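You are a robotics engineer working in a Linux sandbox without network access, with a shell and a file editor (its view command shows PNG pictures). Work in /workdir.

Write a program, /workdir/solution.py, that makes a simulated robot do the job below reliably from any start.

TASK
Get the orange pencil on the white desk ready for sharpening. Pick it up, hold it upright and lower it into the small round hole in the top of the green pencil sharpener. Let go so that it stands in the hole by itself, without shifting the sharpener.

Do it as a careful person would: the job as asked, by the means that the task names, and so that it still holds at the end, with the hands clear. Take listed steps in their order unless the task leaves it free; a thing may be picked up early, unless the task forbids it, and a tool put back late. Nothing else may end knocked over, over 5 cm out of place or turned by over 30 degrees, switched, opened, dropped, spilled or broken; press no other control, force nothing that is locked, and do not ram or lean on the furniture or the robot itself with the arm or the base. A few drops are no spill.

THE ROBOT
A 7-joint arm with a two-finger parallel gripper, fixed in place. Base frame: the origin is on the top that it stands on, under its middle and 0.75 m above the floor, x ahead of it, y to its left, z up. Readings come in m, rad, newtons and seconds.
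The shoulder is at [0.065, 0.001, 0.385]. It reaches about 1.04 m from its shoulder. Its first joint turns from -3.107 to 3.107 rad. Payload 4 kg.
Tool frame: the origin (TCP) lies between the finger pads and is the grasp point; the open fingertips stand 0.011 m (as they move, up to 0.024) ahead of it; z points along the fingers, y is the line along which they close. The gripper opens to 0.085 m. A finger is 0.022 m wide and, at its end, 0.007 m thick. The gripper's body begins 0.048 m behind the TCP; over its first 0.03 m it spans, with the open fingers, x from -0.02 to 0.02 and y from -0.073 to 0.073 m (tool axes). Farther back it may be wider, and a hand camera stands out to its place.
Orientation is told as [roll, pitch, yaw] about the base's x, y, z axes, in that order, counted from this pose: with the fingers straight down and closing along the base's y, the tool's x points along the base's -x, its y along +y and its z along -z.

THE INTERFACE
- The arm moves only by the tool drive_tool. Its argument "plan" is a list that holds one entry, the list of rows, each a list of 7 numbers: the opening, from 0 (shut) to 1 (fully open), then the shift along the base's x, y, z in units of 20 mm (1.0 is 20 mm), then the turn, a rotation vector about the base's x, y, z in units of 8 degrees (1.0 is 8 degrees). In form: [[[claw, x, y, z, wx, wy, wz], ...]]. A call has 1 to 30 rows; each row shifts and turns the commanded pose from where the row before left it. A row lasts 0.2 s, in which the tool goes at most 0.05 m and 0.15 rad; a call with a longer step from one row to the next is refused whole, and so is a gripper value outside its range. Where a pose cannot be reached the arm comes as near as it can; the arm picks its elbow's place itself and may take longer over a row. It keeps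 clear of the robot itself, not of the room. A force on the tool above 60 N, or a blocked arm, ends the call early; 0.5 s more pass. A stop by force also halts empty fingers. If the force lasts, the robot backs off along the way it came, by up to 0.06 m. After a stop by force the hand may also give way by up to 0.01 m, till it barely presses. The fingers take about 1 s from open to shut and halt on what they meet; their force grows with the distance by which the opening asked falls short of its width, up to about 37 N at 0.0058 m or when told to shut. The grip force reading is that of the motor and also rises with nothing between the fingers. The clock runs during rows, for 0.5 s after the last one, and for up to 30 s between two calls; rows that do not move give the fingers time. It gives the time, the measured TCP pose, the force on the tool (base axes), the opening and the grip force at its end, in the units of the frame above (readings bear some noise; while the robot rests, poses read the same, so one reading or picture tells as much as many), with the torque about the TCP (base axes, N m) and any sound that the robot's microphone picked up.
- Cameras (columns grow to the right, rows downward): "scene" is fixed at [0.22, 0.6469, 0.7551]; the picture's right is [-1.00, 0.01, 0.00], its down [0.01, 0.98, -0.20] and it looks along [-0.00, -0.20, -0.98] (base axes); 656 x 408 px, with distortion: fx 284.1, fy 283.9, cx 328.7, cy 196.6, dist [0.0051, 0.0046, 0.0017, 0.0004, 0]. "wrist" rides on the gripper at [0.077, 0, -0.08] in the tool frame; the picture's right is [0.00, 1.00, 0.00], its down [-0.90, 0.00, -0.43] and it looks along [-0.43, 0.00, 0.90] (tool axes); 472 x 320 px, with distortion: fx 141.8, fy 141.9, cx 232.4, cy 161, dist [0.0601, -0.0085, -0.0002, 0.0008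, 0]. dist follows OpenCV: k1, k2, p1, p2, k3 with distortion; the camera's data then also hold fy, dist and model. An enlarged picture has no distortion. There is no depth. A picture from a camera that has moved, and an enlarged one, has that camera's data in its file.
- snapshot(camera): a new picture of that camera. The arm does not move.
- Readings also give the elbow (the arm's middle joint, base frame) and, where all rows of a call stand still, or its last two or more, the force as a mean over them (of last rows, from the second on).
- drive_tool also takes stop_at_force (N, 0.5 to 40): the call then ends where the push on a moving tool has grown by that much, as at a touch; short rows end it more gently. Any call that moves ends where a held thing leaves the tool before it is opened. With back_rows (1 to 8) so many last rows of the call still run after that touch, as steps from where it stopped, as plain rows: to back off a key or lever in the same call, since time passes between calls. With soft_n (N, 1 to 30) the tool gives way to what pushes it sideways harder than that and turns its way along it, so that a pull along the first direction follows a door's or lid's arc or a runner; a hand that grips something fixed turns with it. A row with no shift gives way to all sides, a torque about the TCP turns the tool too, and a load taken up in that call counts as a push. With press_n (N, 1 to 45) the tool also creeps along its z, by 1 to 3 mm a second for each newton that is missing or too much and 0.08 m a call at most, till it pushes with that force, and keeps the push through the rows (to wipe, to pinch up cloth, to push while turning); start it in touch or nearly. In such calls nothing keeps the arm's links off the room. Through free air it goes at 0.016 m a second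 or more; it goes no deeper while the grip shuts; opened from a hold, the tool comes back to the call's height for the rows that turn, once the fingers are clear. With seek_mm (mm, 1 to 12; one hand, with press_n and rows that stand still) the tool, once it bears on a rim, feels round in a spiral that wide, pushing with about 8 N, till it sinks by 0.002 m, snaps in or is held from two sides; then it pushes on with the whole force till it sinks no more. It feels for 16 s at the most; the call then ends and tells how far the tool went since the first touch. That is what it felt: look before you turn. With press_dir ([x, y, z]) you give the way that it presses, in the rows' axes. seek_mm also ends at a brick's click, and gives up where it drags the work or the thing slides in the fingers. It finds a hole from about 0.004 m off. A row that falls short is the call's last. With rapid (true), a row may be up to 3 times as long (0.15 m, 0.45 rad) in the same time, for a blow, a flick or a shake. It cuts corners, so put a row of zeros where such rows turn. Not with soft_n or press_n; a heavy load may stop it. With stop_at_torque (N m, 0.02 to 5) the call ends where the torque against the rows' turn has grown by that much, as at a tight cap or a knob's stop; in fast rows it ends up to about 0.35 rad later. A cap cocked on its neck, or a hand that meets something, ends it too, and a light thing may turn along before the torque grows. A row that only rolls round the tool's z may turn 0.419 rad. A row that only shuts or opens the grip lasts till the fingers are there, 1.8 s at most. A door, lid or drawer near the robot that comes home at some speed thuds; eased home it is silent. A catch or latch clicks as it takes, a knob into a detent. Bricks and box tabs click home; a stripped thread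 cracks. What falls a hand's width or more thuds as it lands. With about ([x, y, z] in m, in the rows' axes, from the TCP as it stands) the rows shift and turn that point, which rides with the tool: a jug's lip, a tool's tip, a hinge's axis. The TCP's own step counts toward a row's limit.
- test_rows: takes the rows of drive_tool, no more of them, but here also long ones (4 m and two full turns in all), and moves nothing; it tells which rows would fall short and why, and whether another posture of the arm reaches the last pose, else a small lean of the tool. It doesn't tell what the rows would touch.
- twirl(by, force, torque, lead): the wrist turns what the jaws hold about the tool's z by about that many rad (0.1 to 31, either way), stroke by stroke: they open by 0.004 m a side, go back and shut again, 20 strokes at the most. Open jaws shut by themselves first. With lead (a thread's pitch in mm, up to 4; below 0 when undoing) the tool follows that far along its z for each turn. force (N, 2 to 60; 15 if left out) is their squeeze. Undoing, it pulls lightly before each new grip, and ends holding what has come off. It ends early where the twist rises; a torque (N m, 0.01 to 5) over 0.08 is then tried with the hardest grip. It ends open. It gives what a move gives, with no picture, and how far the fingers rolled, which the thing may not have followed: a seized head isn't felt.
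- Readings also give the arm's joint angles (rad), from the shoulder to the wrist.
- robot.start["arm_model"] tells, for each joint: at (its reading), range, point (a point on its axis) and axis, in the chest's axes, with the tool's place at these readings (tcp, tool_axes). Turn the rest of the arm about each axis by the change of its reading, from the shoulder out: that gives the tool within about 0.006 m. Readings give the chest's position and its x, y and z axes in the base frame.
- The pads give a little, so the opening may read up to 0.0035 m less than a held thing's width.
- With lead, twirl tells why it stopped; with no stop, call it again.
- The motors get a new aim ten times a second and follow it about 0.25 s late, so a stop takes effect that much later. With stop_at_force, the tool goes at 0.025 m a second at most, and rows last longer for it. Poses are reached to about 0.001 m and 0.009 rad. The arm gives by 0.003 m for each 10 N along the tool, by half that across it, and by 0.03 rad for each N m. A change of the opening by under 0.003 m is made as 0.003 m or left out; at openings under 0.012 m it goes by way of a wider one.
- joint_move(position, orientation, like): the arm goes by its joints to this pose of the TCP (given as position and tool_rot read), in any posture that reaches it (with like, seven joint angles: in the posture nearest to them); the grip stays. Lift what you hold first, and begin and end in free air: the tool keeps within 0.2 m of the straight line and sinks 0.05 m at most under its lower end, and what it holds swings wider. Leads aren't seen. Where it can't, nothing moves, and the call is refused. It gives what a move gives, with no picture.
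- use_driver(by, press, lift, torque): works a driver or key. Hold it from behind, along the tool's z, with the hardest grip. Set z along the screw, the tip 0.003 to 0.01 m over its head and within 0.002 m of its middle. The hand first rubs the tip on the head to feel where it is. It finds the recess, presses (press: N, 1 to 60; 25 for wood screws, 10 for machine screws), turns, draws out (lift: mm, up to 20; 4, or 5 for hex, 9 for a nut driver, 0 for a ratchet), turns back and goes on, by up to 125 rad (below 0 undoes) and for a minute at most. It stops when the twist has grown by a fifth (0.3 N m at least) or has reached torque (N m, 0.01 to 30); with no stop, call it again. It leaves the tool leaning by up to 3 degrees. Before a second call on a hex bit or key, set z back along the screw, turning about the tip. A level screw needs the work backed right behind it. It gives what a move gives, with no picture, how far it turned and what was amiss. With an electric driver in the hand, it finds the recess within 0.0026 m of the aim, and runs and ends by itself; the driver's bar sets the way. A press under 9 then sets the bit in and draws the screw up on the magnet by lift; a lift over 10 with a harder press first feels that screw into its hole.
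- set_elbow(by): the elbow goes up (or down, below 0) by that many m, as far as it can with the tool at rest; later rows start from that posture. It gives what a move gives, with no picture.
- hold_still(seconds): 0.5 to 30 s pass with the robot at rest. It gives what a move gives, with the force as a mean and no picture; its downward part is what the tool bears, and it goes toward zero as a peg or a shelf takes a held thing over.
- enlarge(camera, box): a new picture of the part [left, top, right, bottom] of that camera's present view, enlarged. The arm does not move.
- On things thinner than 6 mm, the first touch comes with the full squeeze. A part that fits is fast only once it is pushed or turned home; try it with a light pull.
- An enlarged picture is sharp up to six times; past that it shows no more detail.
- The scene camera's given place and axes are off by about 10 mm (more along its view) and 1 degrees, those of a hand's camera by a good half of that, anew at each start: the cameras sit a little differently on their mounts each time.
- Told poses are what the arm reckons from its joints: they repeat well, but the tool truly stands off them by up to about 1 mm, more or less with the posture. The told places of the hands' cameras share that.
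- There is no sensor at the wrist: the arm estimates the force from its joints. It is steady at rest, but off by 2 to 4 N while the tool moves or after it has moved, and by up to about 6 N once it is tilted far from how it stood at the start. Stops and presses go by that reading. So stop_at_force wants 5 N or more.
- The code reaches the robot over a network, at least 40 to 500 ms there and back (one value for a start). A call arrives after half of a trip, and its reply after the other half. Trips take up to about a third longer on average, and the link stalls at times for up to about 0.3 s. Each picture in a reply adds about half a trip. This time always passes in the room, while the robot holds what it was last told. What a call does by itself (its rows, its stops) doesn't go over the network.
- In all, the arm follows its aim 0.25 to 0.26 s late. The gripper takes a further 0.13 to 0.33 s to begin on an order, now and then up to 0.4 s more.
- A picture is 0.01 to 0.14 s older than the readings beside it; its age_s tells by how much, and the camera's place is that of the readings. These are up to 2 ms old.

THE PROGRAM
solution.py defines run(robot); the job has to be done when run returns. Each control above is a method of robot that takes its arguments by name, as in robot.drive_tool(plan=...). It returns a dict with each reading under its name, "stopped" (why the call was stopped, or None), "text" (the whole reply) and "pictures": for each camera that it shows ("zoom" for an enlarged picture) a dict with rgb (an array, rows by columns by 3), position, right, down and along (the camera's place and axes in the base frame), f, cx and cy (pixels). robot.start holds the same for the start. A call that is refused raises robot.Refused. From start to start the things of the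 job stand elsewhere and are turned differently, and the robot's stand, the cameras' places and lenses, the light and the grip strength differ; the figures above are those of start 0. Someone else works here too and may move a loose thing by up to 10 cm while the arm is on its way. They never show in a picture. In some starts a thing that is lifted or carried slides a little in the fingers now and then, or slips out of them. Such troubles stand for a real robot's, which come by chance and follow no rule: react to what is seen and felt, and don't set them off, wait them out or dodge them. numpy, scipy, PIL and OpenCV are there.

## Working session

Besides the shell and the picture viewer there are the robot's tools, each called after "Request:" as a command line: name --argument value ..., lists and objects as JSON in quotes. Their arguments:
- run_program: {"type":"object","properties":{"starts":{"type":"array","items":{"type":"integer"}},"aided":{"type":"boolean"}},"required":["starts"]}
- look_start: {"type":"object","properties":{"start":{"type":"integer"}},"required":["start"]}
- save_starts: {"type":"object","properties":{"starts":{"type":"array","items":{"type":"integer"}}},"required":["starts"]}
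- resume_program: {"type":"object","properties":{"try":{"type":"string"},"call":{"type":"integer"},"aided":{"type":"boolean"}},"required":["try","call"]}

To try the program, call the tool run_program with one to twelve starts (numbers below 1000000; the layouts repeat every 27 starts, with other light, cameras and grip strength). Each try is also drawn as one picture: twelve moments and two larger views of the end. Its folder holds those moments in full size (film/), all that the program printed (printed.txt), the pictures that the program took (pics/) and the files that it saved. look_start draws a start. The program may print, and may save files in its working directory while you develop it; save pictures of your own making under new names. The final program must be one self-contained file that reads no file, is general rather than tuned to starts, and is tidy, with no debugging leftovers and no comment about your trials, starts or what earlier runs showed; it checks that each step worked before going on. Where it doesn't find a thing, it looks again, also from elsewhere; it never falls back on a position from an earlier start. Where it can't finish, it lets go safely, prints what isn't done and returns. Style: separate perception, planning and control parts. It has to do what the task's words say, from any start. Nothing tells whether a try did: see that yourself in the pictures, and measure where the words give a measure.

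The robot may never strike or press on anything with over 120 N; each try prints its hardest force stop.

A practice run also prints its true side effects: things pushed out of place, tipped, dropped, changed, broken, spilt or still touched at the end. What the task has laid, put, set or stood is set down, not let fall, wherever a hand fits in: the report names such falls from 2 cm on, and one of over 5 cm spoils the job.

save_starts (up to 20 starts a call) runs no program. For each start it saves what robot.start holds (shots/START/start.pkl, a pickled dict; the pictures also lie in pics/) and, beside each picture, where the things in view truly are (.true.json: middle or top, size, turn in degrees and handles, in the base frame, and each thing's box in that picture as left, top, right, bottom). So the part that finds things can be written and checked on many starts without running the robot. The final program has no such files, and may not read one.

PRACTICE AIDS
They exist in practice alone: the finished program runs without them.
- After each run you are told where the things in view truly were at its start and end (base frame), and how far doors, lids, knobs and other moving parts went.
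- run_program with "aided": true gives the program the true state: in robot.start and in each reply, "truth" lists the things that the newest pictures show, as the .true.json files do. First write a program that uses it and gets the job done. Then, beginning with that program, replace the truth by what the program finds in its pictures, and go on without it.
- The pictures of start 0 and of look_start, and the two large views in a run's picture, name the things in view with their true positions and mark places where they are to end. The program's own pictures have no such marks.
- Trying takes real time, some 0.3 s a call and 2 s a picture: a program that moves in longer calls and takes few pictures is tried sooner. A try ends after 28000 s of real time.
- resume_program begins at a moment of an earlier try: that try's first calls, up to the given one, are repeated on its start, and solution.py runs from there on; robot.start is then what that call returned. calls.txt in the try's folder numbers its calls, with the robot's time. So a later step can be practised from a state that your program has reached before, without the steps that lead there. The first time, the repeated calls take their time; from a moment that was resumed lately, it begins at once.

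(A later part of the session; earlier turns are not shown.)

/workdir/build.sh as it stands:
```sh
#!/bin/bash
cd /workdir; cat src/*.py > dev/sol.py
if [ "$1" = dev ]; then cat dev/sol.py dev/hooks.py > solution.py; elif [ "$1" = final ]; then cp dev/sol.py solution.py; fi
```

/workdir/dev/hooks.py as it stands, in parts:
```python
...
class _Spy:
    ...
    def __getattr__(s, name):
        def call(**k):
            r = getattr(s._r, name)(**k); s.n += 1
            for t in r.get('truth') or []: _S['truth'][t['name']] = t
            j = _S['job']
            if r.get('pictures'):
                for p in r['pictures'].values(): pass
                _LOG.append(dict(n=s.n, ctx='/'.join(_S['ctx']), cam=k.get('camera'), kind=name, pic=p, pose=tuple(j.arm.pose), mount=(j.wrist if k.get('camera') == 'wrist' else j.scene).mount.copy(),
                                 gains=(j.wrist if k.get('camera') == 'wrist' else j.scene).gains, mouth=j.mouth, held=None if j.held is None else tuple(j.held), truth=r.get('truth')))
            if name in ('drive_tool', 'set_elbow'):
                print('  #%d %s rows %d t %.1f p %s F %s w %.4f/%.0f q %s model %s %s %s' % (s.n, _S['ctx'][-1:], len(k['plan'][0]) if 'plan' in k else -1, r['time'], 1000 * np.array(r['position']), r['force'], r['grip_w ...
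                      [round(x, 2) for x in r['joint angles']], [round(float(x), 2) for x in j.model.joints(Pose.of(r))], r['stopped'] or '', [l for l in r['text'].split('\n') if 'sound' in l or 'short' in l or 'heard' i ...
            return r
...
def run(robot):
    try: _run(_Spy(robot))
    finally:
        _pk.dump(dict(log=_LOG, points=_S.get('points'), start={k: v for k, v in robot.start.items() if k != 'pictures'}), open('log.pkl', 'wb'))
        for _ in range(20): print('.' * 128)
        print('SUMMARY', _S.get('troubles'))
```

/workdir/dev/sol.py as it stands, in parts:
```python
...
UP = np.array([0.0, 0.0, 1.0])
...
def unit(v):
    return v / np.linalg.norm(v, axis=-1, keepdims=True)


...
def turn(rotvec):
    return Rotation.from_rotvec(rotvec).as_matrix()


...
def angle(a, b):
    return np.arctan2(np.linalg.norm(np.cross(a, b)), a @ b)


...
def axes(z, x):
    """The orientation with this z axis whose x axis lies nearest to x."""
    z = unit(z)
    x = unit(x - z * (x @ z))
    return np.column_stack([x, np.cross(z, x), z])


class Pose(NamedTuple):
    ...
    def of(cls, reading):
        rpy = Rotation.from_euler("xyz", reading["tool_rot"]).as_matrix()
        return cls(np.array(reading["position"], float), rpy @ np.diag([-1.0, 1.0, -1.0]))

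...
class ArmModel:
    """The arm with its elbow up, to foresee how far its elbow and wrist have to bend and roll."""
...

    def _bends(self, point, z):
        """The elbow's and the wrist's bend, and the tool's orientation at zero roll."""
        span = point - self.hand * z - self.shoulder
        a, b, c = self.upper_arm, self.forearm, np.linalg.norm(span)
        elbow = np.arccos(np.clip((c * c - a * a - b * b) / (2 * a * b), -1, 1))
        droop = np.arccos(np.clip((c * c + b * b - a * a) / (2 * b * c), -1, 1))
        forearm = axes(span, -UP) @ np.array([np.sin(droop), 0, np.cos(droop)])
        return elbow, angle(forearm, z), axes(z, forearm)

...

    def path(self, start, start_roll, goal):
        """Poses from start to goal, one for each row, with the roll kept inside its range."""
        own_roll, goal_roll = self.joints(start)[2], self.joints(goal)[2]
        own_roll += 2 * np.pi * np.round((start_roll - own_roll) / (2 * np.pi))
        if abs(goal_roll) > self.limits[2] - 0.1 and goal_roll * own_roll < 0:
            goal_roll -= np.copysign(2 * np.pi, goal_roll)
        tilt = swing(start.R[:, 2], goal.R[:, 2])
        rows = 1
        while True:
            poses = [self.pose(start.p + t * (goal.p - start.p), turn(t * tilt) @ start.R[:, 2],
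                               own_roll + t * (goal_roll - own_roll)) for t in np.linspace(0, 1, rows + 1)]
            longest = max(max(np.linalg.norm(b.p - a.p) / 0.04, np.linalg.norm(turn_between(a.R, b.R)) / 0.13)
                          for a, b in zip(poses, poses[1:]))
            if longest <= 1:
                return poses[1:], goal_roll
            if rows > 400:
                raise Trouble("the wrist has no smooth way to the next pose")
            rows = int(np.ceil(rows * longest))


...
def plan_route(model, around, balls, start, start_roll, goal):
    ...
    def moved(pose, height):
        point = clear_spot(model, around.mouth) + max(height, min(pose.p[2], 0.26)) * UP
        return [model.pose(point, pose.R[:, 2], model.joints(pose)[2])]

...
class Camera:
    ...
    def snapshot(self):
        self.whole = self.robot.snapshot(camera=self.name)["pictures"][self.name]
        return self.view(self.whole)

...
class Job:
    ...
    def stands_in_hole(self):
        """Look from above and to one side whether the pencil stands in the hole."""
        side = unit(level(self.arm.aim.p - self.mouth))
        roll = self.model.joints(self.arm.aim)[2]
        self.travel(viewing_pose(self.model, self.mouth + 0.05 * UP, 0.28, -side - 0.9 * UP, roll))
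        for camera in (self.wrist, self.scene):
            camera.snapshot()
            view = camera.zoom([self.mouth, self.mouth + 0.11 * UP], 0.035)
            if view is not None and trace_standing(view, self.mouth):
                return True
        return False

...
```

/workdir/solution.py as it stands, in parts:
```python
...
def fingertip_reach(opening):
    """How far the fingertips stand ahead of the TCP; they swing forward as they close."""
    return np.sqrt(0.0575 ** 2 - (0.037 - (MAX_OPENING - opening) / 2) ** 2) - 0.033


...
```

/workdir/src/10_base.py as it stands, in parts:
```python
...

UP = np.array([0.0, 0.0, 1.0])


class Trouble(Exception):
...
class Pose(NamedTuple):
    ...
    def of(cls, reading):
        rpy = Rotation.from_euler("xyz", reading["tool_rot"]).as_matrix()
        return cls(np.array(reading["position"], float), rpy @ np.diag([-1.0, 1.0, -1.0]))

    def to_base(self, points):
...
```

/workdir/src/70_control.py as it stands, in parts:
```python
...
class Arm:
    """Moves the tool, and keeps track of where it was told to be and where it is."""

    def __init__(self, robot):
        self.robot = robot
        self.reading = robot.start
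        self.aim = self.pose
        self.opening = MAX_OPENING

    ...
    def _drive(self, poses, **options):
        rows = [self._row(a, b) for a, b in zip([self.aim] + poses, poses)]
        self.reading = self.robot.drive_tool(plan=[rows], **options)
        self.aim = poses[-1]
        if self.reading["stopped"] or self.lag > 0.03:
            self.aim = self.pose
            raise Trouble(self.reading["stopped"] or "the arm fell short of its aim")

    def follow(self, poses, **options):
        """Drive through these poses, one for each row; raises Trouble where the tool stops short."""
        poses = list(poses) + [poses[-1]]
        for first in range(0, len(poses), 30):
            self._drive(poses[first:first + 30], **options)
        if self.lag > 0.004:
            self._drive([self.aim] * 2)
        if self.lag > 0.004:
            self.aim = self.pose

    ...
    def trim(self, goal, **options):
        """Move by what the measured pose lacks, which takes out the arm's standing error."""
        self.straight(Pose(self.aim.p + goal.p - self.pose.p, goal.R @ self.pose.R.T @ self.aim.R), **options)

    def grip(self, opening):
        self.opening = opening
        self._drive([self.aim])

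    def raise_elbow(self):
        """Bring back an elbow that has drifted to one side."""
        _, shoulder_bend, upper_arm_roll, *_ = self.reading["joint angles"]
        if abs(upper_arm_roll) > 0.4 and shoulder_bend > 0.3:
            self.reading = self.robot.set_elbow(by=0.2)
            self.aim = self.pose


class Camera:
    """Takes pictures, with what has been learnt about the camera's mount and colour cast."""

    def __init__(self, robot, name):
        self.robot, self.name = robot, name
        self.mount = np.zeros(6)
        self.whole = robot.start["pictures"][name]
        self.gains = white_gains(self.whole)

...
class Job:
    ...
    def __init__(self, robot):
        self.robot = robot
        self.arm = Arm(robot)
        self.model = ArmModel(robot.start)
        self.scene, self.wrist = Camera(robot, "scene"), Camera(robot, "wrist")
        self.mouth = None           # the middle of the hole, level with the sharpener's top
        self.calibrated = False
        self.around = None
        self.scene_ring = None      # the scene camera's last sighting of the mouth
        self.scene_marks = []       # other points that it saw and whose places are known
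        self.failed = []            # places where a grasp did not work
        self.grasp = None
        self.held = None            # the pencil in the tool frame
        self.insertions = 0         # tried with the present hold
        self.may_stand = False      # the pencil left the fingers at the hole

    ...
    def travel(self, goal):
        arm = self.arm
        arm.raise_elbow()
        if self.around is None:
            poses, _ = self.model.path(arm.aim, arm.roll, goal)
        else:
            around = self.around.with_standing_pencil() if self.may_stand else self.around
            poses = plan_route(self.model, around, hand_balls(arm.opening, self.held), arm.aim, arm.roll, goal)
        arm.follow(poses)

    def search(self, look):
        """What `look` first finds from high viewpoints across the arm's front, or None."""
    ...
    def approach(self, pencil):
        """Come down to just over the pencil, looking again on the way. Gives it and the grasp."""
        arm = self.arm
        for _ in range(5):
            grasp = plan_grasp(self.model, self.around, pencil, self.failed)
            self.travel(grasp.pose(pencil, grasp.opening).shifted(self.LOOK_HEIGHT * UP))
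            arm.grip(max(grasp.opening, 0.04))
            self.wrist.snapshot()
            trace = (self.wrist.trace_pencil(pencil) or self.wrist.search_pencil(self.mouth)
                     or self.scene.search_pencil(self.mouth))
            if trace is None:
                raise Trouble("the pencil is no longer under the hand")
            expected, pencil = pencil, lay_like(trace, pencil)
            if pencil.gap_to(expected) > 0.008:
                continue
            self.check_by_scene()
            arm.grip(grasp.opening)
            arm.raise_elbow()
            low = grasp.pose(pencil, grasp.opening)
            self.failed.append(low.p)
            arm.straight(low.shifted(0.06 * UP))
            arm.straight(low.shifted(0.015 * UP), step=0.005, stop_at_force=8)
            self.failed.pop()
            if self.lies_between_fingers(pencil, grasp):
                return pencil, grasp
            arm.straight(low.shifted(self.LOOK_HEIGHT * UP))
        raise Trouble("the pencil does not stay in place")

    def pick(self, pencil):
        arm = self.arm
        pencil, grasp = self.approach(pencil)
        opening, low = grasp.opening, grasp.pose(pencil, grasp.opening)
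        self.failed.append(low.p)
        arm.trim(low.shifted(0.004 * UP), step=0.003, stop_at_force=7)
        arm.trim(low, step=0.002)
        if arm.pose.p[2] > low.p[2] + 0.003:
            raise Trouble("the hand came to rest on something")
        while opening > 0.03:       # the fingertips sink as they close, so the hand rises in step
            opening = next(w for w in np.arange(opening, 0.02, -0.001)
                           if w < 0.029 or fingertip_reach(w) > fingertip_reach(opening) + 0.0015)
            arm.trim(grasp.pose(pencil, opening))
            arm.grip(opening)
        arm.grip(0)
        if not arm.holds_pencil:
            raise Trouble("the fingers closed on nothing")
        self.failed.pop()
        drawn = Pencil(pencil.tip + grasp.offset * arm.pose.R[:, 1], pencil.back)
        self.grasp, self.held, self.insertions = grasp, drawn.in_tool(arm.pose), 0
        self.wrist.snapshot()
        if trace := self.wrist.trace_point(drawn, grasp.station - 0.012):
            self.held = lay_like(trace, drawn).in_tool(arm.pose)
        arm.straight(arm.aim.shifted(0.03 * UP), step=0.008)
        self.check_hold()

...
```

View /workdir/runs/008_start12/film.png

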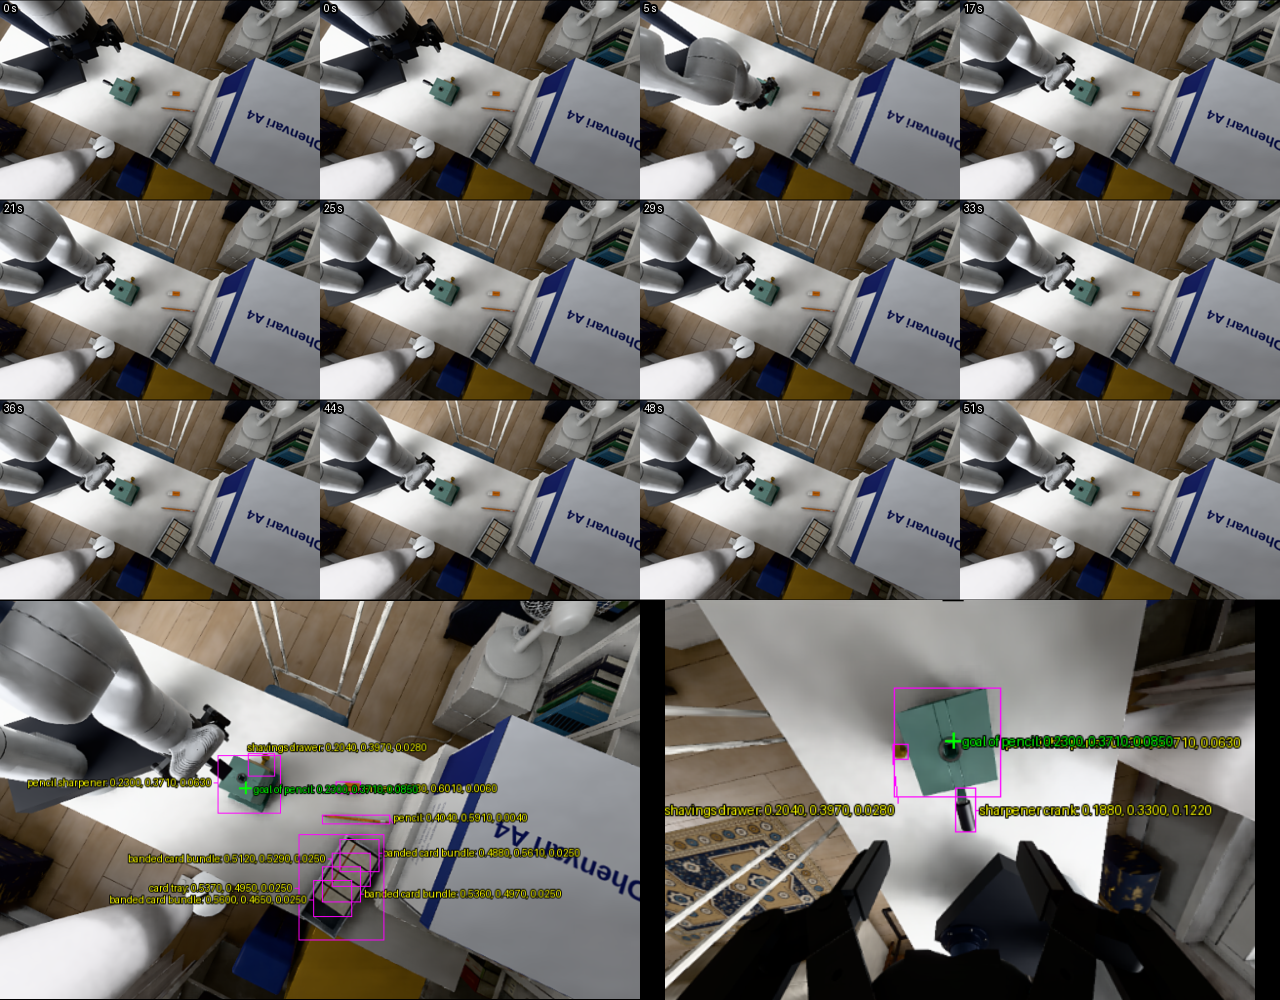

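```bash
cd /workdir && grep '#68 \|#12[0-9] ' runs/008_start11/printed.txt | cut -c1-330
python - <<'E'
p='/workdir/src/60_plan.py'; s=open(p).read()
old=s[s.index("    def _bends(self, point, z):"):s.index("    def path(self, start")]
new='''    def _links(self, point, z):
        """The line from shoulder to wrist, the elbow's bend and the forearm's direction."""
        span = point - self.hand * z - self.shoulder
        a, b, c = self.upper_arm, self.forearm, np.linalg.norm(span)
        elbow = np.arccos(np.clip((c * c - a * a - b * b) / (2 * a * b), -1, 1))
        droop = np.arccos(np.clip((c * c + b * b - a * a) / (2 * b * c), -1, 1))
        return span, elbow, axes(span, -UP) @ np.array([np.sin(droop), 0, np.cos(droop)])

    def joints(self, pose):
        """The seven joint angles at this pose."""
        z = pose.R[:, 2]
        span, elbow, forearm = self._links(pose.p, z)
        bend_way, x = z @ axes(forearm, np.cross(np.cross(UP, span), forearm)), pose.R[:, 0] @ axes(z, forearm)
        return np.array([np.arctan2(span[1], span[0]), angle(UP, forearm) - elbow, 0.0, elbow,
                         np.arctan2(-bend_way[1], bend_way[0]), angle(forearm, z), np.arctan2(-x[1], x[0])])

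    def roll(self, pose, near=0.0):
        """The wrist's roll at this pose, counted within half a turn of `near`."""
        return near + (self.joints(pose)[6] - near + np.pi) % (2 * np.pi) - np.pi

    def pose(self, point, z, roll):
        return Pose(point, axes(z, self._links(point, unit(z))[2]) @ turn(-roll * UP))

    def strain(self, pose):
        """By how many rad the pose leaves the easy range of the elbow and the wrist's bend."""
        elbow, wrist = self.joints(pose)[[3, 5]]
        return max(0, elbow - self.limits[0] + 0.15, 0.3 - elbow, wrist - self.limits[1] + 0.12, 0.3 - wrist)

'''
s=s.replace(old,new)
s=s.replace("""        own_roll, goal_roll = self.joints(start)[2], self.joints(goal)[2]
        own_roll += 2 * np.pi * np.round((start_roll - own_roll) / (2 * np.pi))
""","""        own_roll, goal_roll = self.roll(start, start_roll), self.roll(goal)
""")
s=s.replace("model.joints(pose)[2])]","model.roll(pose))]")
open(p,'w').write(s)
p='/workdir/src/70_control.py'; s=open(p).read()
s=s.replace("roll = self.model.joints(self.arm.aim)[2]","roll = self.model.roll(self.arm.aim)")
open(p,'w').write(s)
E
./build.sh; cp dev/sol.py solution.py; cat >> solution.py <<'E'

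def run(robot):
    np.set_printoptions(precision=3,suppress=True,linewidth=170)
    r=robot.start; print(r.keys())
    import pickle
    st={'arm_model':{'range': [[-3.05433, 3.05433], [-2.19911, 2.19911], [-3.05433, 3.05433], [0.03491, 2.53073], [-3.05433, 3.05433], [-2.04204, 2.04204], [-3.05433, 3.05433]], 'point': [[0.06, 0.0, -0.1283], [0.065, -0.0019, 0.0], [0.093, 0.0531, 0.2013], [0.109, 0.1123, 0.4026], [0.1599, 0.3048, 0.3408], [0.1887, 0.4018, 0.3093], [0.1885, 0.4018, 0.1419]],'tcp':np.array([0.1885, 0.4018, -0.0002])},'chest position':[0,0,.3848]}
    m=ArmModel(st)
    def jm(pose):
        like=m.joints(pose); print('like',like)
        rot=Rotation.from_matrix(pose.R@np.diag([-1.,1,-1])).as_euler('xyz')
        try:
            q=robot.joint_move(position=pose.p.tolist(),orientation=rot.tolist(),like=like.tolist()); print(q['text']); return q
        except robot.Refused as e: print('refused',e)
    print(r['joint angles'],r['time'])
    q=jm(Pose.of(r))
    q=jm(m.pose(np.array([.3,.4,.3]),np.array([.5,-.4,-1]),-2.0))
    q=jm(Pose.of(q))
E
```

```text
  #68 ['pick'] rows 1 t 58.8 p [265.  673.9  30.8] F [0.4, -0.1, 6.2] w 0.0000/17 q [1.18, 1.37, -0.14, 0.64, 0.02, 1.12, 1.47] model [0.64, 1.12, 1.52]  
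  #120 ['pick'] rows 1 t 105.0 p [258.9 643.1  25.3] F [-0.5, 0.6, 0.0] w 0.0400/0 q [1.08, 1.32, -0.21, 0.83, -0.07, 1.02, 1.66] model [0.84, 1.03, 1.76]  
  #121 ['pick'] rows 2 t 106.0 p [258.3 641.9  26.2] F [-0.4, -0.2, 0.2] w 0.0400/0 q [1.08, 1.31, -0.21, 0.85, -0.07, 1.0, 1.66] model [0.86, 1.01, 1.76]  
  #122 ['pick'] rows 1 t 107.2 p [258.2 642.1  27.5] F [0.3, 0.1, -0.4] w 0.0288/0 q [1.08, 1.31, -0.21, 0.85, -0.07, 1.0, 1.66] model [0.86, 1.01, 1.76]  
  #123 ['pick'] rows 1 t 108.8 p [258.7 643.6  31.4] F [0.7, -1.5, 5.0] w 0.0000/14 q [1.08, 1.31, -0.21, 0.85, -0.07, 1.0, 1.66] model [0.86, 1.01, 1.76]  
  #124 ['back_off'] rows 1 t 110.6 p [258.7 643.5  31.6] F [0.8, -0.9, -0.5] w 0.0200/0 q [1.08, 1.3, -0.21, 0.85, -0.07, 1.0, 1.65] model [0.86, 1.01, 1.76]  
  #125 ['back_off'] rows 9 t 113.0 p [257.7 642.4 131.9] F [-0.4, -0.6, 0.4] w 0.0200/0 q [1.07, 1.15, -0.23, 0.86, -0.06, 1.14, 1.61] model [0.87, 1.15, 1.71]  
  #126 ['survey'] rows 10 t 115.6 p [166.8 430.3 372.4] F [0.2, 0.4, -1.3] w 0.0200/0 q [1.25, 0.08, -0.14, 2.0, 0.15, 0.6, 1.28] model [2.01, 0.6, 1.28]  
  #129 ['survey'] rows 4 t 117.3 p [242.5 459.1 398.8] F [-1.3, 0.0, -1.3] w 0.0200/0 q [1.08, 0.16, -0.11, 1.81, 0.01, 0.7, 1.57] model [1.82, 0.7, 1.58]  
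```

Request:
resume_program --try "008_start12" --call 16

```text
start 12: the program ran to its end; ended at 25 s after 3 calls; force stops 0; side effects: none; picture: runs/009_start12/film.png
truly, at the start (base frame, m): pencil middle [0.404, 0.591, 0.004], turned -116.0 degrees; sharpener hole top [0.23, 0.371, 0.085], turned 45.0 degrees; sharpener crank middle [0.188, 0.33, 0.122], turned to 0.0 degrees (shut 0.0, open 360.0); pencil sharpener middle [0.23, 0.371, 0.063], turned -135.0 degrees; shavings drawer middle [0.204, 0.397, 0.028], slid to 0.0 (shut 0.0, open 0.052); eraser middle [0.318, 0.601, 0.006], turned -115.0 degrees
truly, at the end (base frame, m): pencil middle [0.404, 0.591, 0.004], turned -116.0 degrees; sharpener hole top [0.23, 0.371, 0.085], turned 45.0 degrees; sharpener crank middle [0.188, 0.33, 0.122], turned to 0.0 degrees (shut 0.0, open 360.0); pencil sharpener middle [0.23, 0.371, 0.063], turned -135.0 degrees; shavings drawer middle [0.204, 0.397, 0.028], slid to 0.0 (shut 0.0, open 0.052); eraser middle [0.318, 0.601, 0.006], turned -115.0 degrees; banded card bundle middle [0.488, 0.561, 0.025], turned -143.0 degrees; banded card bundle middle [0.512, 0.529, 0.025], turned -143.0 degrees; banded card bundle middle [0.536, 0.497, 0.025], turned -143.0 degrees; card tray middle [0.537, 0.495, 0.025], turned -143.0 degrees; banded card bundle middle [0.56, 0.465, 0.025], turned -143.0 degrees
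truly, parts that move: sharpener crank turns from 0 (shut) to 360 (open) degrees: 0 at the start, 0 to 0 on the way, 0 at the end; shavings drawer slides from 0 (shut) to 52 (open) mm: 0 at the start, 0 to 0 on the way, 0 at the end
dict_keys(['stopped', 'text', 'time', 'position', 'tool_rot', 'force', 'torque', 'grip_width', 'finger_force', 'joint angles', 'elbow', 'out of reach, approached as far as the arm can', "joints allow a turn about the tool's z of", 'chest position', 'chest axes', 'pictures', 'arm_model'])
[1.723, 0.473, 0.698, 2.077, -0.454, 0.744, -0.201] 16.1
like [ 1.226  0.413  0.     2.059 -0.005  0.67  -0.685]
time: 18.8
position: [0.1871, 0.3405, 0.2145]
tool_rot: [0.002, 0.0, -2.601]
force: [1.6, -0.4, -1.7]
torque: [0.12, 0.15, -0.01]
grip_width: 0.0853
finger_force: 0.0
joint angles: [1.201, 0.414, -0.012, 2.059, 0.01, 0.67, -0.681]
elbow: [0.1261, 0.1551, 0.7701]
chest position: [-0.0, -0.0001, 0.3848]
chest axes: [[1.0, 0.0, 0.0], [0.0, 1.0, 0.0], [0.0, 0.0, 1.0]]
like [ 1.367  0.632  0.     1.487  0.516  1.339 -2.   ]
time: 23.5
position: [0.3, 0.4001, 0.2999]
tool_rot: [0.157, 0.553, 2.757]
force: [1.2, 1.5, -3.9]
torque: [-0.43, -0.03, -0.28]
grip_width: 0.0853
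finger_force: 0.1
joint angles: [1.361, 0.632, 0.01, 1.487, 0.517, 1.333, -1.984]
elbow: [0.117, 0.2421, 0.7241]
chest position: [-0.0, -0.0001, 0.3848]
chest axes: [[1.0, 0.0, 0.0], [0.0, 1.0, 0.0], [0.0, 0.0, 1.0]]
like [ 1.368  0.634  0.     1.485  0.518  1.342 -1.999]
time: 24.4
position: [0.3, 0.4, 0.2998]
tool_rot: [0.157, 0.553, 2.759]
force: [1.2, 1.5, -3.9]
torque: [-0.43, -0.03, -0.29]
grip_width: 0.0853
finger_force: 0.3
joint angles: [1.361, 0.632, 0.01, 1.489, 0.517, 1.332, -1.984]
elbow: [0.117, 0.2421, 0.7241]
chest position: [-0.0, -0.0001, 0.3848]
chest axes: [[1.0, 0.0, 0.0], [0.0, 1.0, 0.0], [0.0, 0.0, 1.0]]
```

```bash
cd /workdir && cp dev/sol.py solution.py; cat >> solution.py <<'E'

def run(robot):
    import pickle
    r=robot.start; ims=[]
    def look():
        robot.snapshot(camera='wrist')
        z=robot.enlarge(camera='wrist',box=[170,150,300,240]); ims.append(z['pictures']['zoom']['rgb'])
        print('   ',[(t['centre'],t['yaw'],t['tilt'],t['foot_top_z']) for t in z['truth'] if t['name']=='pencil'])
    look()
    for w in (.024,.020,.016,.012,0):
        r=robot.drive_tool(plan=[[[w/.085,0,0,0,0,0,0]]]); print(w,r['position'],r['force'],r['grip_width'],r['finger_force'],[k for k in r if k not in robot.start]); look()
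    print(r['text'][:600])
    pickle.dump(ims,open('ims.pkl','wb'))
E
```

```text
(no output)
```

Request:
resume_program --try "008_start11" --call 67 --aided true

```text
start 11: the program ran to its end; ended at 65 s after 17 calls; force stops 0; side effects: pencil is still touched; picture: runs/010_start11/film.png
truly, at the start (base frame, m): pencil middle [0.307, 0.676, 0.004], turned 154.0 degrees; sharpener hole top [0.194, 0.336, 0.085], turned 45.0 degrees; sharpener crank middle [0.153, 0.294, 0.122], turned to 0.0 degrees (shut 0.0, open 360.0); pencil sharpener middle [0.194, 0.336, 0.063], turned -135.0 degrees; shavings drawer middle [0.169, 0.362, 0.028], slid to 0.0 (shut 0.0, open 0.052); eraser middle [0.283, 0.566, 0.006], turned -115.0 degrees
truly, at the end (base frame, m): pencil middle [0.299, 0.655, 0.004], turned 153.0 degrees; sharpener hole top [0.194, 0.336, 0.085], turned 45.0 degrees; eraser middle [0.283, 0.566, 0.006], turned -115.0 degrees; studded box middle [0.525, 0.751, 0.078], turned -135.0 degrees; studded box lid middle [0.525, 0.751, 0.142], turned -135.0 degrees; shavings drawer middle [0.169, 0.362, 0.028], slid to 0.0 (shut 0.0, open 0.052); paper carton middle [0.513, 0.753, 0.258], turned -135.0 degrees; pencil sharpener middle [0.194, 0.336, 0.063], turned -135.0 degrees; sharpener crank middle [0.153, 0.294, 0.122], turned to 0.0 degrees (shut 0.0, open 360.0); paper carton lid middle [0.513, 0.753, 0.342], turned -135.0 degrees
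truly, parts that move: sharpener crank turns from 0 (shut) to 360 (open) degrees: 0 at the start, 0 to 0 on the way, 0 at the end; shavings drawer slides from 0 (shut) to 52 (open) mm: 0 at the start, 0 to 0 on the way, 0 at the end
    [([0.303, 0.668, 0.004], 160.0, 0, [0.0, 0.008])]
0.024 [0.264, 0.6717, 0.0257] [1.0, 0.2, 0.8] 0.0244 0.1 []
    [([0.303, 0.666, 0.004], 162.0, 0, [0.0, 0.008])]
0.02 [0.2639, 0.6717, 0.0257] [0.7, 0.1, 0.8] 0.0204 0.0 []
    [([0.302, 0.665, 0.004], 162.0, 0, [0.0, 0.008])]
0.016 [0.2639, 0.6717, 0.0256] [1.0, 0.1, 1.0] 0.0164 0.1 []
    [([0.302, 0.664, 0.004], 163.0, 0, [0.0, 0.008])]
0.012 [0.2639, 0.6717, 0.0256] [1.0, 0.4, 0.8] 0.0124 0.1 []
    [([0.301, 0.662, 0.004], 164.0, 0, [0.0, 0.008])]
0 [0.264, 0.6719, 0.0258] [1.0, 0.5, 1.5] 0.0072 23.6 []
    [([0.299, 0.655, 0.004], 153.0, 7, [0.0, 0.009])]
time: 64.6
position: [0.264, 0.6719, 0.0258]
tool_rot: [0.002, 0.125, -0.456]
force: [1.0, 0.5, 1.5]
mean force: [0.99, 0.37, 1.27]
torque: [0.05, 0.23, -0.08]
grip_width: 0.0072
finger_force: 23.6
joint angles: [1.18, 1.381, -0.147, 0.635, 0.019, 1.115, 1.471]
elbow: [0.2221, 0.3799, 0.4648]
joints allow a turn about the tool's z of: [4.712, -1.745]
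chest position: [0.0001, -0.0, 0.3848]
chest axes: [[1.0, 0.0, 0.0], [0.0, 1.0, 0.0], [0.0, 0.0, 1.0]]
```

```bash
cd /workdir && python - <<'E'
p='/workdir/src/70_control.py'; s=open(p).read()
old=s[s.index("    def raise_elbow(self):"):s.index("class Camera:")]
new='''    def centre_elbow(self):
        """Bring back an elbow that has drifted to one side, as it does while the wrist rolls."""
        if abs(self.reading["joint angles"][2]) > 0.25:
            posture = [*self.model.joints(self.aim)[:6], self.model.roll(self.aim, self.roll)]
            with suppress(self.robot.Refused):
                self.reading = self.robot.joint_move(position=self.aim.p.tolist(), orientation=self.aim.rpy.tolist(),
                                                     like=list(map(float, posture)))
                self._check_arrival()


'''
s=s.replace(old,new)
s=s.replace('''    def __init__(self, robot):
        self.robot = robot
        self.reading = robot.start
''','''    def __init__(self, robot, model):
        self.robot, self.model = robot, model
        self.reading = robot.start
''')
s=s.replace('''        self.aim = poses[-1]
        if self.reading["stopped"] or self.lag > 0.03:
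''','''        self.aim = poses[-1]
        self._check_arrival()

    def _check_arrival(self):
        if self.reading["stopped"] or self.lag > 0.03:
''')
s=s.replace('''        self.arm = Arm(robot)
        self.model = ArmModel(robot.start)
''','''        self.model = ArmModel(robot.start)
        self.arm = Arm(robot, self.model)
''')
s=s.replace('''        arm = self.arm
        arm.raise_elbow()
        if self.around is None:''','''        arm = self.arm
        arm.centre_elbow()
        if self.around is None:''')
s=s.replace('''        arm.follow(poses)

    def search''','''        for stage in np.array_split(np.arange(len(poses)), np.ceil(len(poses) / 9)):
            arm.follow(poses[k] for k in stage)
            arm.centre_elbow()

    def search''')
s=s.replace('''        poses = list(poses) + [poses[-1]]
''','''        poses = poses + poses[-1:]
''')
s=s.replace("arm.follow(poses[k] for k in stage)","arm.follow([poses[k] for k in stage])")
s=s.replace('''            arm.grip(grasp.opening)
            arm.raise_elbow()
''','''            arm.grip(grasp.opening)
''')
s=s.replace('''            arm.trim(grasp.pose(pencil, opening))
            arm.grip(opening)
        arm.grip(0)
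''','''            arm.trim(grasp.pose(pencil, opening))
            arm.grip(opening)
        for opening in (0.024, 0.020, 0.016, 0.012) if grasp.offset else ():
            arm.grip(opening)       # one finger draws the pencil along, gently so as not to ride over it
        arm.grip(0)
''')
s=s.replace('''        while opening > 0.03:       # the fingertips sink as they close, so the hand rises in step
            opening = next(w for w in np.arange(opening, 0.02, -0.001)
                           if w < 0.029 or fingertip_reach(w) > fingertip_reach(opening) + 0.0015)
            arm.trim(grasp.pose(pencil, opening))
            arm.grip(opening)
        for opening in (0.024, 0.020, 0.016, 0.012) if grasp.offset else ():
            arm.grip(opening)       # one finger draws the pencil along, gently so as not to ride over it
        arm.grip(0)
''','''        # A finger that has to draw the pencil along does so in small steps, so as not to ride over
        # it. The fingertips sink as they close, and the hand rises in step.
        for opening in np.arange(grasp.opening - 0.004, 0.0115, -0.004) if grasp.offset else ():
            goal = grasp.pose(pencil, opening)
            if goal.p[2] > arm.pose.p[2] + 0.0005:
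                arm.trim(goal)
            arm.grip(opening)
        arm.grip(0)
''')
s=s.replace("        opening, low = grasp.opening, grasp.pose(pencil, grasp.opening)\n","        low = grasp.pose(pencil, grasp.opening)\n")
open(p,'w').write(s)
p='/workdir/src/10_base.py'; s=open(p).read()
s=s.replace('''        rpy = Rotation.from_euler("xyz", reading["tool_rot"]).as_matrix()
        return cls(np.array(reading["position"], float), rpy @ np.diag([-1.0, 1.0, -1.0]))
''','''        rotation = Rotation.from_euler("xyz", reading["tool_rot"]).as_matrix()
        return cls(np.array(reading["position"], float), rotation @ FINGERS_DOWN)

    @property
    def rpy(self):
        return Rotation.from_matrix(self.R @ FINGERS_DOWN.T).as_euler("xyz")
''')
s=s.replace('''UP = np.array([0.0, 0.0, 1.0])
''','''UP = np.array([0.0, 0.0, 1.0])
FINGERS_DOWN = np.diag([-1.0, 1.0, -1.0])      # the orientation from which roll, pitch and yaw count
''')
open(p,'w').write(s)
p='/workdir/dev/hooks.py'; s=open(p).read()
s=s.replace("('drive_tool', 'set_elbow')","('drive_tool', 'joint_move')").replace("j.model.joints(Pose.of(r))]","j.model.joints(Pose.of(r))[[3,5,6]]]")
s=s.replace("""        for _ in range(20): print('.' * 128)
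""","""        for _ in range(1300): print()
""")
open(p,'w').write(s)
E
./build.sh dev; python -c "import ast;ast.parse(open('solution.py').read())"
```

```text
(no output)
```

Request:
run_program --starts '[12,11,16,18]' --aided true

```text
start 12: the program ran to its end; ended at 112 s after 103 calls; force stops 0; side effects: none; picture: runs/011_start12/film.png
truly, at the start (base frame, m): pencil middle [0.404, 0.591, 0.004], turned -116.0 degrees; sharpener hole top [0.23, 0.371, 0.085], turned 45.0 degrees; sharpener crank middle [0.188, 0.33, 0.122], turned to 0.0 degrees (shut 0.0, open 360.0); pencil sharpener middle [0.23, 0.371, 0.063], turned -135.0 degrees; shavings drawer middle [0.204, 0.397, 0.028], slid to 0.0 (shut 0.0, open 0.052); eraser middle [0.318, 0.601, 0.006], turned -115.0 degrees
truly, at the end (base frame, m): pencil middle [0.229, 0.382, 0.17], turned -89.0 degrees; sharpener hole top [0.23, 0.371, 0.085], turned 45.0 degrees; sharpener crank middle [0.188, 0.33, 0.122], turned to -0.0 degrees (shut 0.0, open 360.0); pencil sharpener middle [0.23, 0.371, 0.063], turned -135.0 degrees; shavings drawer middle [0.204, 0.397, 0.028], slid to 0.0 (shut 0.0, open 0.052); eraser middle [0.318, 0.601, 0.006], turned -115.0 degrees
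truly, parts that move: sharpener crank turns from 0 (shut) to 360 (open) degrees: 0 at the start, 0 to 0 on the way, -0 at the end; shavings drawer slides from 0 (shut) to 52 (open) mm: 0 at the start, 0 to 0 on the way, 0 at the end
78.3] F [1.5, -1.3, -3.5] w 0.0068/44 q [1.88, 1.29, 0.16, 1.4, 0.76, 1.66, 0.44] model [1.38, 1.76, 0.36]  
  #96 ['insert'] rows 11 t 101.5 p [210.7 381.8 159.1] F [2.5, -0.2, -5.3] w 0.0068/45 q [1.88, 1.34, 0.16, 1.36, 0.75, 1.66, 0.42] model [1.35, 1.75, 0.35]  
  #97 ['back_off'] rows 1 t 102.8 p [210.7 381.8 159.2] F [2.5, -0.1, -5.2] w 0.0201/0 q [1.88, 1.34, 0.16, 1.36, 0.75, 1.66, 0.42] model [1.35, 1.75, 0.35]  
  #98 ['back_off'] rows 1 t 104.5 p [210.7 381.8 159.2] F [2.5, -0.1, -5.2] w 0.0598/0 q [1.88, 1.34, 0.16, 1.36, 0.75, 1.66, 0.42] model [1.35, 1.75, 0.35]  
  #99 ['back_off'] rows 7 t 106.7 p [167.2 405.5 169.7] F [2.9, -2.0, -2.6] w 0.0598/0 q [1.88, 1.36, 0.05, 1.23, 0.78, 1.82, 0.43] model [1.21, 1.86, 0.42]  
  #100 ['back_off'] rows 11 t 109.6 p [167.  405.8 316.7] F [4.0, 0.6, -5.3] w 0.0598/0 q [1.9, 1.06, 0.09, 1.35, 0.82, 1.92, 0.58] model [1.33, 1.97, 0.55]  
  #101 ['stands_in_hole'] rows 6 t 111.6 p [120.4 425.1 332.6] F [2.3, -1.3, -1.0] w 0.0598/0 q [1.8, 0.73, -0.05, 1.37, 0.6, 1.68, 0.54] model [1.35, 1.68, 0.55]  
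* stands_in_hole TrueTRUE [0.229, 0.382, 0.17] yaw -89.0 tilt 98 z [0.084, 0.255]
The pencil stands in the sharpener.




















































































































































































































































































































































































































































































































































































































































































































































































































































































































































































































































































































































































































































































































































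SUMMARY None

start 11: the program ran to its end; ended at 248 s after 255 calls; force stops 0; side effects: none; picture: runs/011_start11/film.png
truly, at the start (base frame, m): pencil middle [0.307, 0.676, 0.004], turned 154.0 degrees; sharpener hole top [0.194, 0.336, 0.085], turned 45.0 degrees; sharpener crank middle [0.153, 0.294, 0.122], turned to 0.0 degrees (shut 0.0, open 360.0); pencil sharpener middle [0.194, 0.336, 0.063], turned -135.0 degrees; shavings drawer middle [0.169, 0.362, 0.028], slid to 0.0 (shut 0.0, open 0.052); eraser middle [0.283, 0.566, 0.006], turned -115.0 degrees
truly, at the end (base frame, m): pencil middle [0.201, 0.336, 0.171], turned 174.0 degrees; sharpener hole top [0.194, 0.336, 0.085], turned 45.0 degrees; sharpener crank middle [0.153, 0.294, 0.122], turned to 0.0 degrees (shut 0.0, open 360.0); pencil sharpener middle [0.194, 0.336, 0.063], turned -135.0 degrees; shavings drawer middle [0.169, 0.362, 0.028], slid to -0.0 (shut 0.0, open 0.052)
truly, parts that move: sharpener crank turns from 0 (shut) to 360 (open) degrees: 0 at the start, 0 to 0 on the way, 0 at the end; shavings drawer slides from 0 (shut) to 52 (open) mm: 0 at the start, 0 to 0 on the way, -0 at the end
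el [1.9, 1.4, -0.1]  
  #248 ['insert'] rows 11 t 238.1 p [213.3 321.6 161.8] F [1.2, -0.9, -2.6] w 0.0064/24 q [0.35, 1.18, 0.0, 1.86, -0.96, 1.4, -0.09] model [1.87, 1.39, -0.08]  
  #249 ['back_off'] rows 1 t 239.3 p [213.3 321.6 161.8] F [1.2, -0.9, -2.6] w 0.0200/0 q [0.35, 1.18, 0.0, 1.86, -0.96, 1.4, -0.09] model [1.87, 1.39, -0.08]  
  #250 ['back_off'] rows 1 t 240.9 p [213.2 321.6 161.8] F [1.3, -0.9, -2.2] w 0.0600/0 q [0.35, 1.18, 0.0, 1.86, -0.96, 1.4, -0.09] model [1.87, 1.39, -0.08]  
  #251 ['back_off'] rows 7 t 242.9 p [253.4 291.8 171.3] F [-0.3, -0.7, -2.8] w 0.0600/0 q [0.28, 1.16, 0.04, 1.77, -0.88, 1.5, -0.14] model [1.79, 1.46, -0.15]  
  #252 ['back_off'] rows 11 t 245.7 p [253.3 291.5 317.2] F [0.9, -0.5, -1.4] w 0.0600/0 q [0.28, 0.83, 0.04, 1.85, -0.87, 1.66, -0.34] model [1.86, 1.63, -0.35]  
  #253 ['stands_in_hole'] rows 6 t 247.6 p [288.5 253.9 332.2] F [1.5, -0.9, -0.2] w 0.0600/0 q [0.35, 0.49, 0.11, 1.84, -0.67, 1.47, -0.32] model [1.85, 1.43, -0.36]  
* stands_in_hole TrueTRUE [0.201, 0.336, 0.171] yaw 174.0 tilt 95 z [0.085, 0.257]
The pencil stands in the sharpener.
































































































































































































































































































































































































































































































































































































































































































































































































































































































































































































































































































































































































































































































































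



















SUMMARY ['the fingers closed on nothing', 'the pencil has slid in the fingers']

start 16: the program ran to its end; ended at 163 s after 170 calls; force stops 0; side effects: none; picture: runs/011_start16/film.png
truly, at the start (base frame, m): pencil middle [0.356, 0.661, 0.004], turned -48.0 degrees; sharpener hole top [0.23, 0.371, 0.085], turned 45.0 degrees; sharpener crank middle [0.188, 0.33, 0.122], turned to 0.0 degrees (shut 0.0, open 360.0); pencil sharpener middle [0.23, 0.371, 0.063], turned -135.0 degrees; banded card bundle middle [0.56, 0.465, 0.025], turned -143.0 degrees; banded card bundle middle [0.536, 0.497, 0.025], turned -143.0 degrees; card tray middle [0.537, 0.495, 0.025], turned -143.0 degrees; banded card bundle middle [0.512, 0.529, 0.025], turned -143.0 degrees; shavings drawer middle [0.204, 0.397, 0.028], slid to 0.0 (shut 0.0, open 0.052); banded card bundle middle [0.488, 0.561, 0.025], turned -143.0 degrees
truly, at the end (base frame, m): pencil middle [0.226, 0.375, 0.171], turned -39.0 degrees; sharpener hole top [0.23, 0.371, 0.085], turned 45.0 degrees; sharpener crank middle [0.188, 0.33, 0.122], turned to -0.0 degrees (shut 0.0, open 360.0); pencil sharpener middle [0.23, 0.371, 0.063], turned -135.0 degrees; shavings drawer middle [0.204, 0.397, 0.028], slid to 0.0 (shut 0.0, open 0.052); banded card bundle middle [0.56, 0.465, 0.025], turned -143.0 degrees; banded card bundle middle [0.536, 0.497, 0.025], turned -143.0 degrees; banded card bundle middle [0.512, 0.529, 0.025], turned -143.0 degrees; card tray middle [0.537, 0.495, 0.025], turned -143.0 degrees; banded card bundle middle [0.488, 0.561, 0.025], turned -143.0 degrees; eraser middle [0.318, 0.601, 0.006], turned -115.0 degrees
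truly, parts that move: sharpener crank turns from 0 (shut) to 360 (open) degrees: 0 at the start, 0 to 0 on the way, -0 at the end; shavings drawer slides from 0 (shut) to 52 (open) mm: 0 at the start, 0 to 0 on the way, 0 at the end
3/39 q [0.48, 1.22, -0.04, 1.43, -0.78, 1.64, -0.38] model [1.43, 1.66, -0.37]  
  #163 ['insert'] rows 11 t 153.7 p [252.  363.6 159.6] F [0.5, -0.6, 1.8] w 0.0063/39 q [0.49, 1.25, -0.04, 1.41, -0.78, 1.63, -0.37] model [1.41, 1.64, -0.35]  
  #164 ['back_off'] rows 1 t 155.0 p [252.1 363.5 159.7] F [0.5, -2.0, 1.1] w 0.0200/0 q [0.48, 1.25, -0.04, 1.41, -0.79, 1.62, -0.37] model [1.42, 1.64, -0.35]  
  #165 ['back_off'] rows 1 t 156.4 p [252.  363.5 159.6] F [0.4, -2.0, 1.2] w 0.0599/0 q [0.48, 1.25, -0.04, 1.41, -0.79, 1.62, -0.37] model [1.42, 1.64, -0.35]  
  #166 ['back_off'] rows 7 t 158.3 p [299.7 347.8 170.6] F [-1.0, -0.5, -0.4] w 0.0599/0 q [0.43, 1.27, -0.02, 1.27, -0.75, 1.74, -0.42] model [1.28, 1.74, -0.41]  
  #167 ['back_off'] rows 11 t 161.1 p [299.6 347.8 317.2] F [0.2, -1.7, -2.2] w 0.0599/0 q [0.43, 0.99, -0.03, 1.35, -0.79, 1.88, -0.57] model [1.35, 1.89, -0.56]  
  #168 ['stands_in_hole'] rows 5 t 162.7 p [344.8 326.7 333.5] F [0.2, 0.5, -0.6] w 0.0599/0 q [0.49, 0.74, 0.05, 1.33, -0.59, 1.71, -0.53] model [1.34, 1.69, -0.56]  
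* stands_in_hole TrueTRUE [0.226, 0.375, 0.171] yaw -39.0 tilt 85 z [0.085, 0.257]
The pencil stands in the sharpener.




















































































































































































































































































































































































































































































































































































































































































































































































































































































































































































































































































































































































































































































































































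SUMMARY None

start 18: the program ran to its end; ended at 183 s after 171 calls; force stops 0; side effects: none; picture: runs/011_start18/film.png
truly, at the start (base frame, m): pencil middle [0.31, 0.665, 0.004], turned -112.0 degrees; sharpener hole top [0.265, 0.336, 0.085], turned 45.0 degrees; sharpener crank middle [0.223, 0.294, 0.122], turned to 0.0 degrees (shut 0.0, open 360.0); pencil sharpener middle [0.265, 0.336, 0.063], turned -135.0 degrees; shavings drawer middle [0.239, 0.362, 0.028], slid to 0.0 (shut 0.0, open 0.052); eraser middle [0.353, 0.566, 0.006], turned -115.0 degrees
truly, at the end (base frame, m): pencil middle [0.276, 0.336, 0.17], turned 180.0 degrees; sharpener hole top [0.265, 0.336, 0.085], turned 45.0 degrees; sharpener crank middle [0.223, 0.294, 0.122], turned to -0.0 degrees (shut 0.0, open 360.0); pencil sharpener middle [0.265, 0.336, 0.063], turned -135.0 degrees; shavings drawer middle [0.239, 0.362, 0.028], slid to 0.0 (shut 0.0, open 0.052); eraser middle [0.353, 0.566, 0.006], turned -115.0 degrees
truly, parts that move: sharpener crank turns from 0 (shut) to 360 (open) degrees: 0 at the start, 0 to 0 on the way, -0 at the end; shavings drawer slides from 0 (shut) to 52 (open) mm: 0 at the start, 0 to 0 on the way, 0 at the end
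 model [1.51, 1.61, 0.36]  
  #164 ['insert'] rows 11 t 172.7 p [246.7 348.7 160.4] F [-0.8, -2.6, 1.1] w 0.0068/22 q [1.75, 1.22, 0.12, 1.5, 0.73, 1.52, 0.41] model [1.49, 1.59, 0.35]  
  #165 ['back_off'] rows 1 t 174.1 p [246.7 348.7 160.4] F [-0.8, -2.7, 1.0] w 0.0200/0 q [1.75, 1.22, 0.12, 1.5, 0.73, 1.52, 0.41] model [1.49, 1.6, 0.35]  
  #166 ['back_off'] rows 1 t 175.8 p [246.7 348.7 160.4] F [-0.8, -2.6, 1.1] w 0.0600/0 q [1.75, 1.22, 0.12, 1.5, 0.73, 1.52, 0.41] model [1.49, 1.6, 0.35]  
  #167 ['back_off'] rows 7 t 177.8 p [205.9 379.  170.2] F [-0.6, -3.6, 0.6] w 0.0600/0 q [1.8, 1.24, 0.11, 1.36, 0.68, 1.64, 0.47] model [1.35, 1.7, 0.41]  
  #168 ['back_off'] rows 11 t 180.6 p [205.7 378.2 317.3] F [-0.2, -1.5, -1.0] w 0.0600/0 q [1.8, 0.95, 0.11, 1.43, 0.73, 1.8, 0.61] model [1.42, 1.86, 0.56]  
  #169 ['stands_in_hole'] rows 5 t 182.3 p [163.1 404.6 332.4] F [-0.7, -1.8, 0.4] w 0.0600/0 q [1.75, 0.72, 0.05, 1.4, 0.54, 1.66, 0.59] model [1.39, 1.68, 0.56]  
* stands_in_hole TrueTRUE [0.276, 0.336, 0.17] yaw 180.0 tilt 83 z [0.084, 0.255]
The pencil stands in the sharpener.
















































































































































































































































































































































































































































































































































































































































































































































































































































































































































































































































































































































































































































































































































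



SUMMARY ['stopped in row 7: the force on the tool chang', 'the pencil has slid in the fingers']
```

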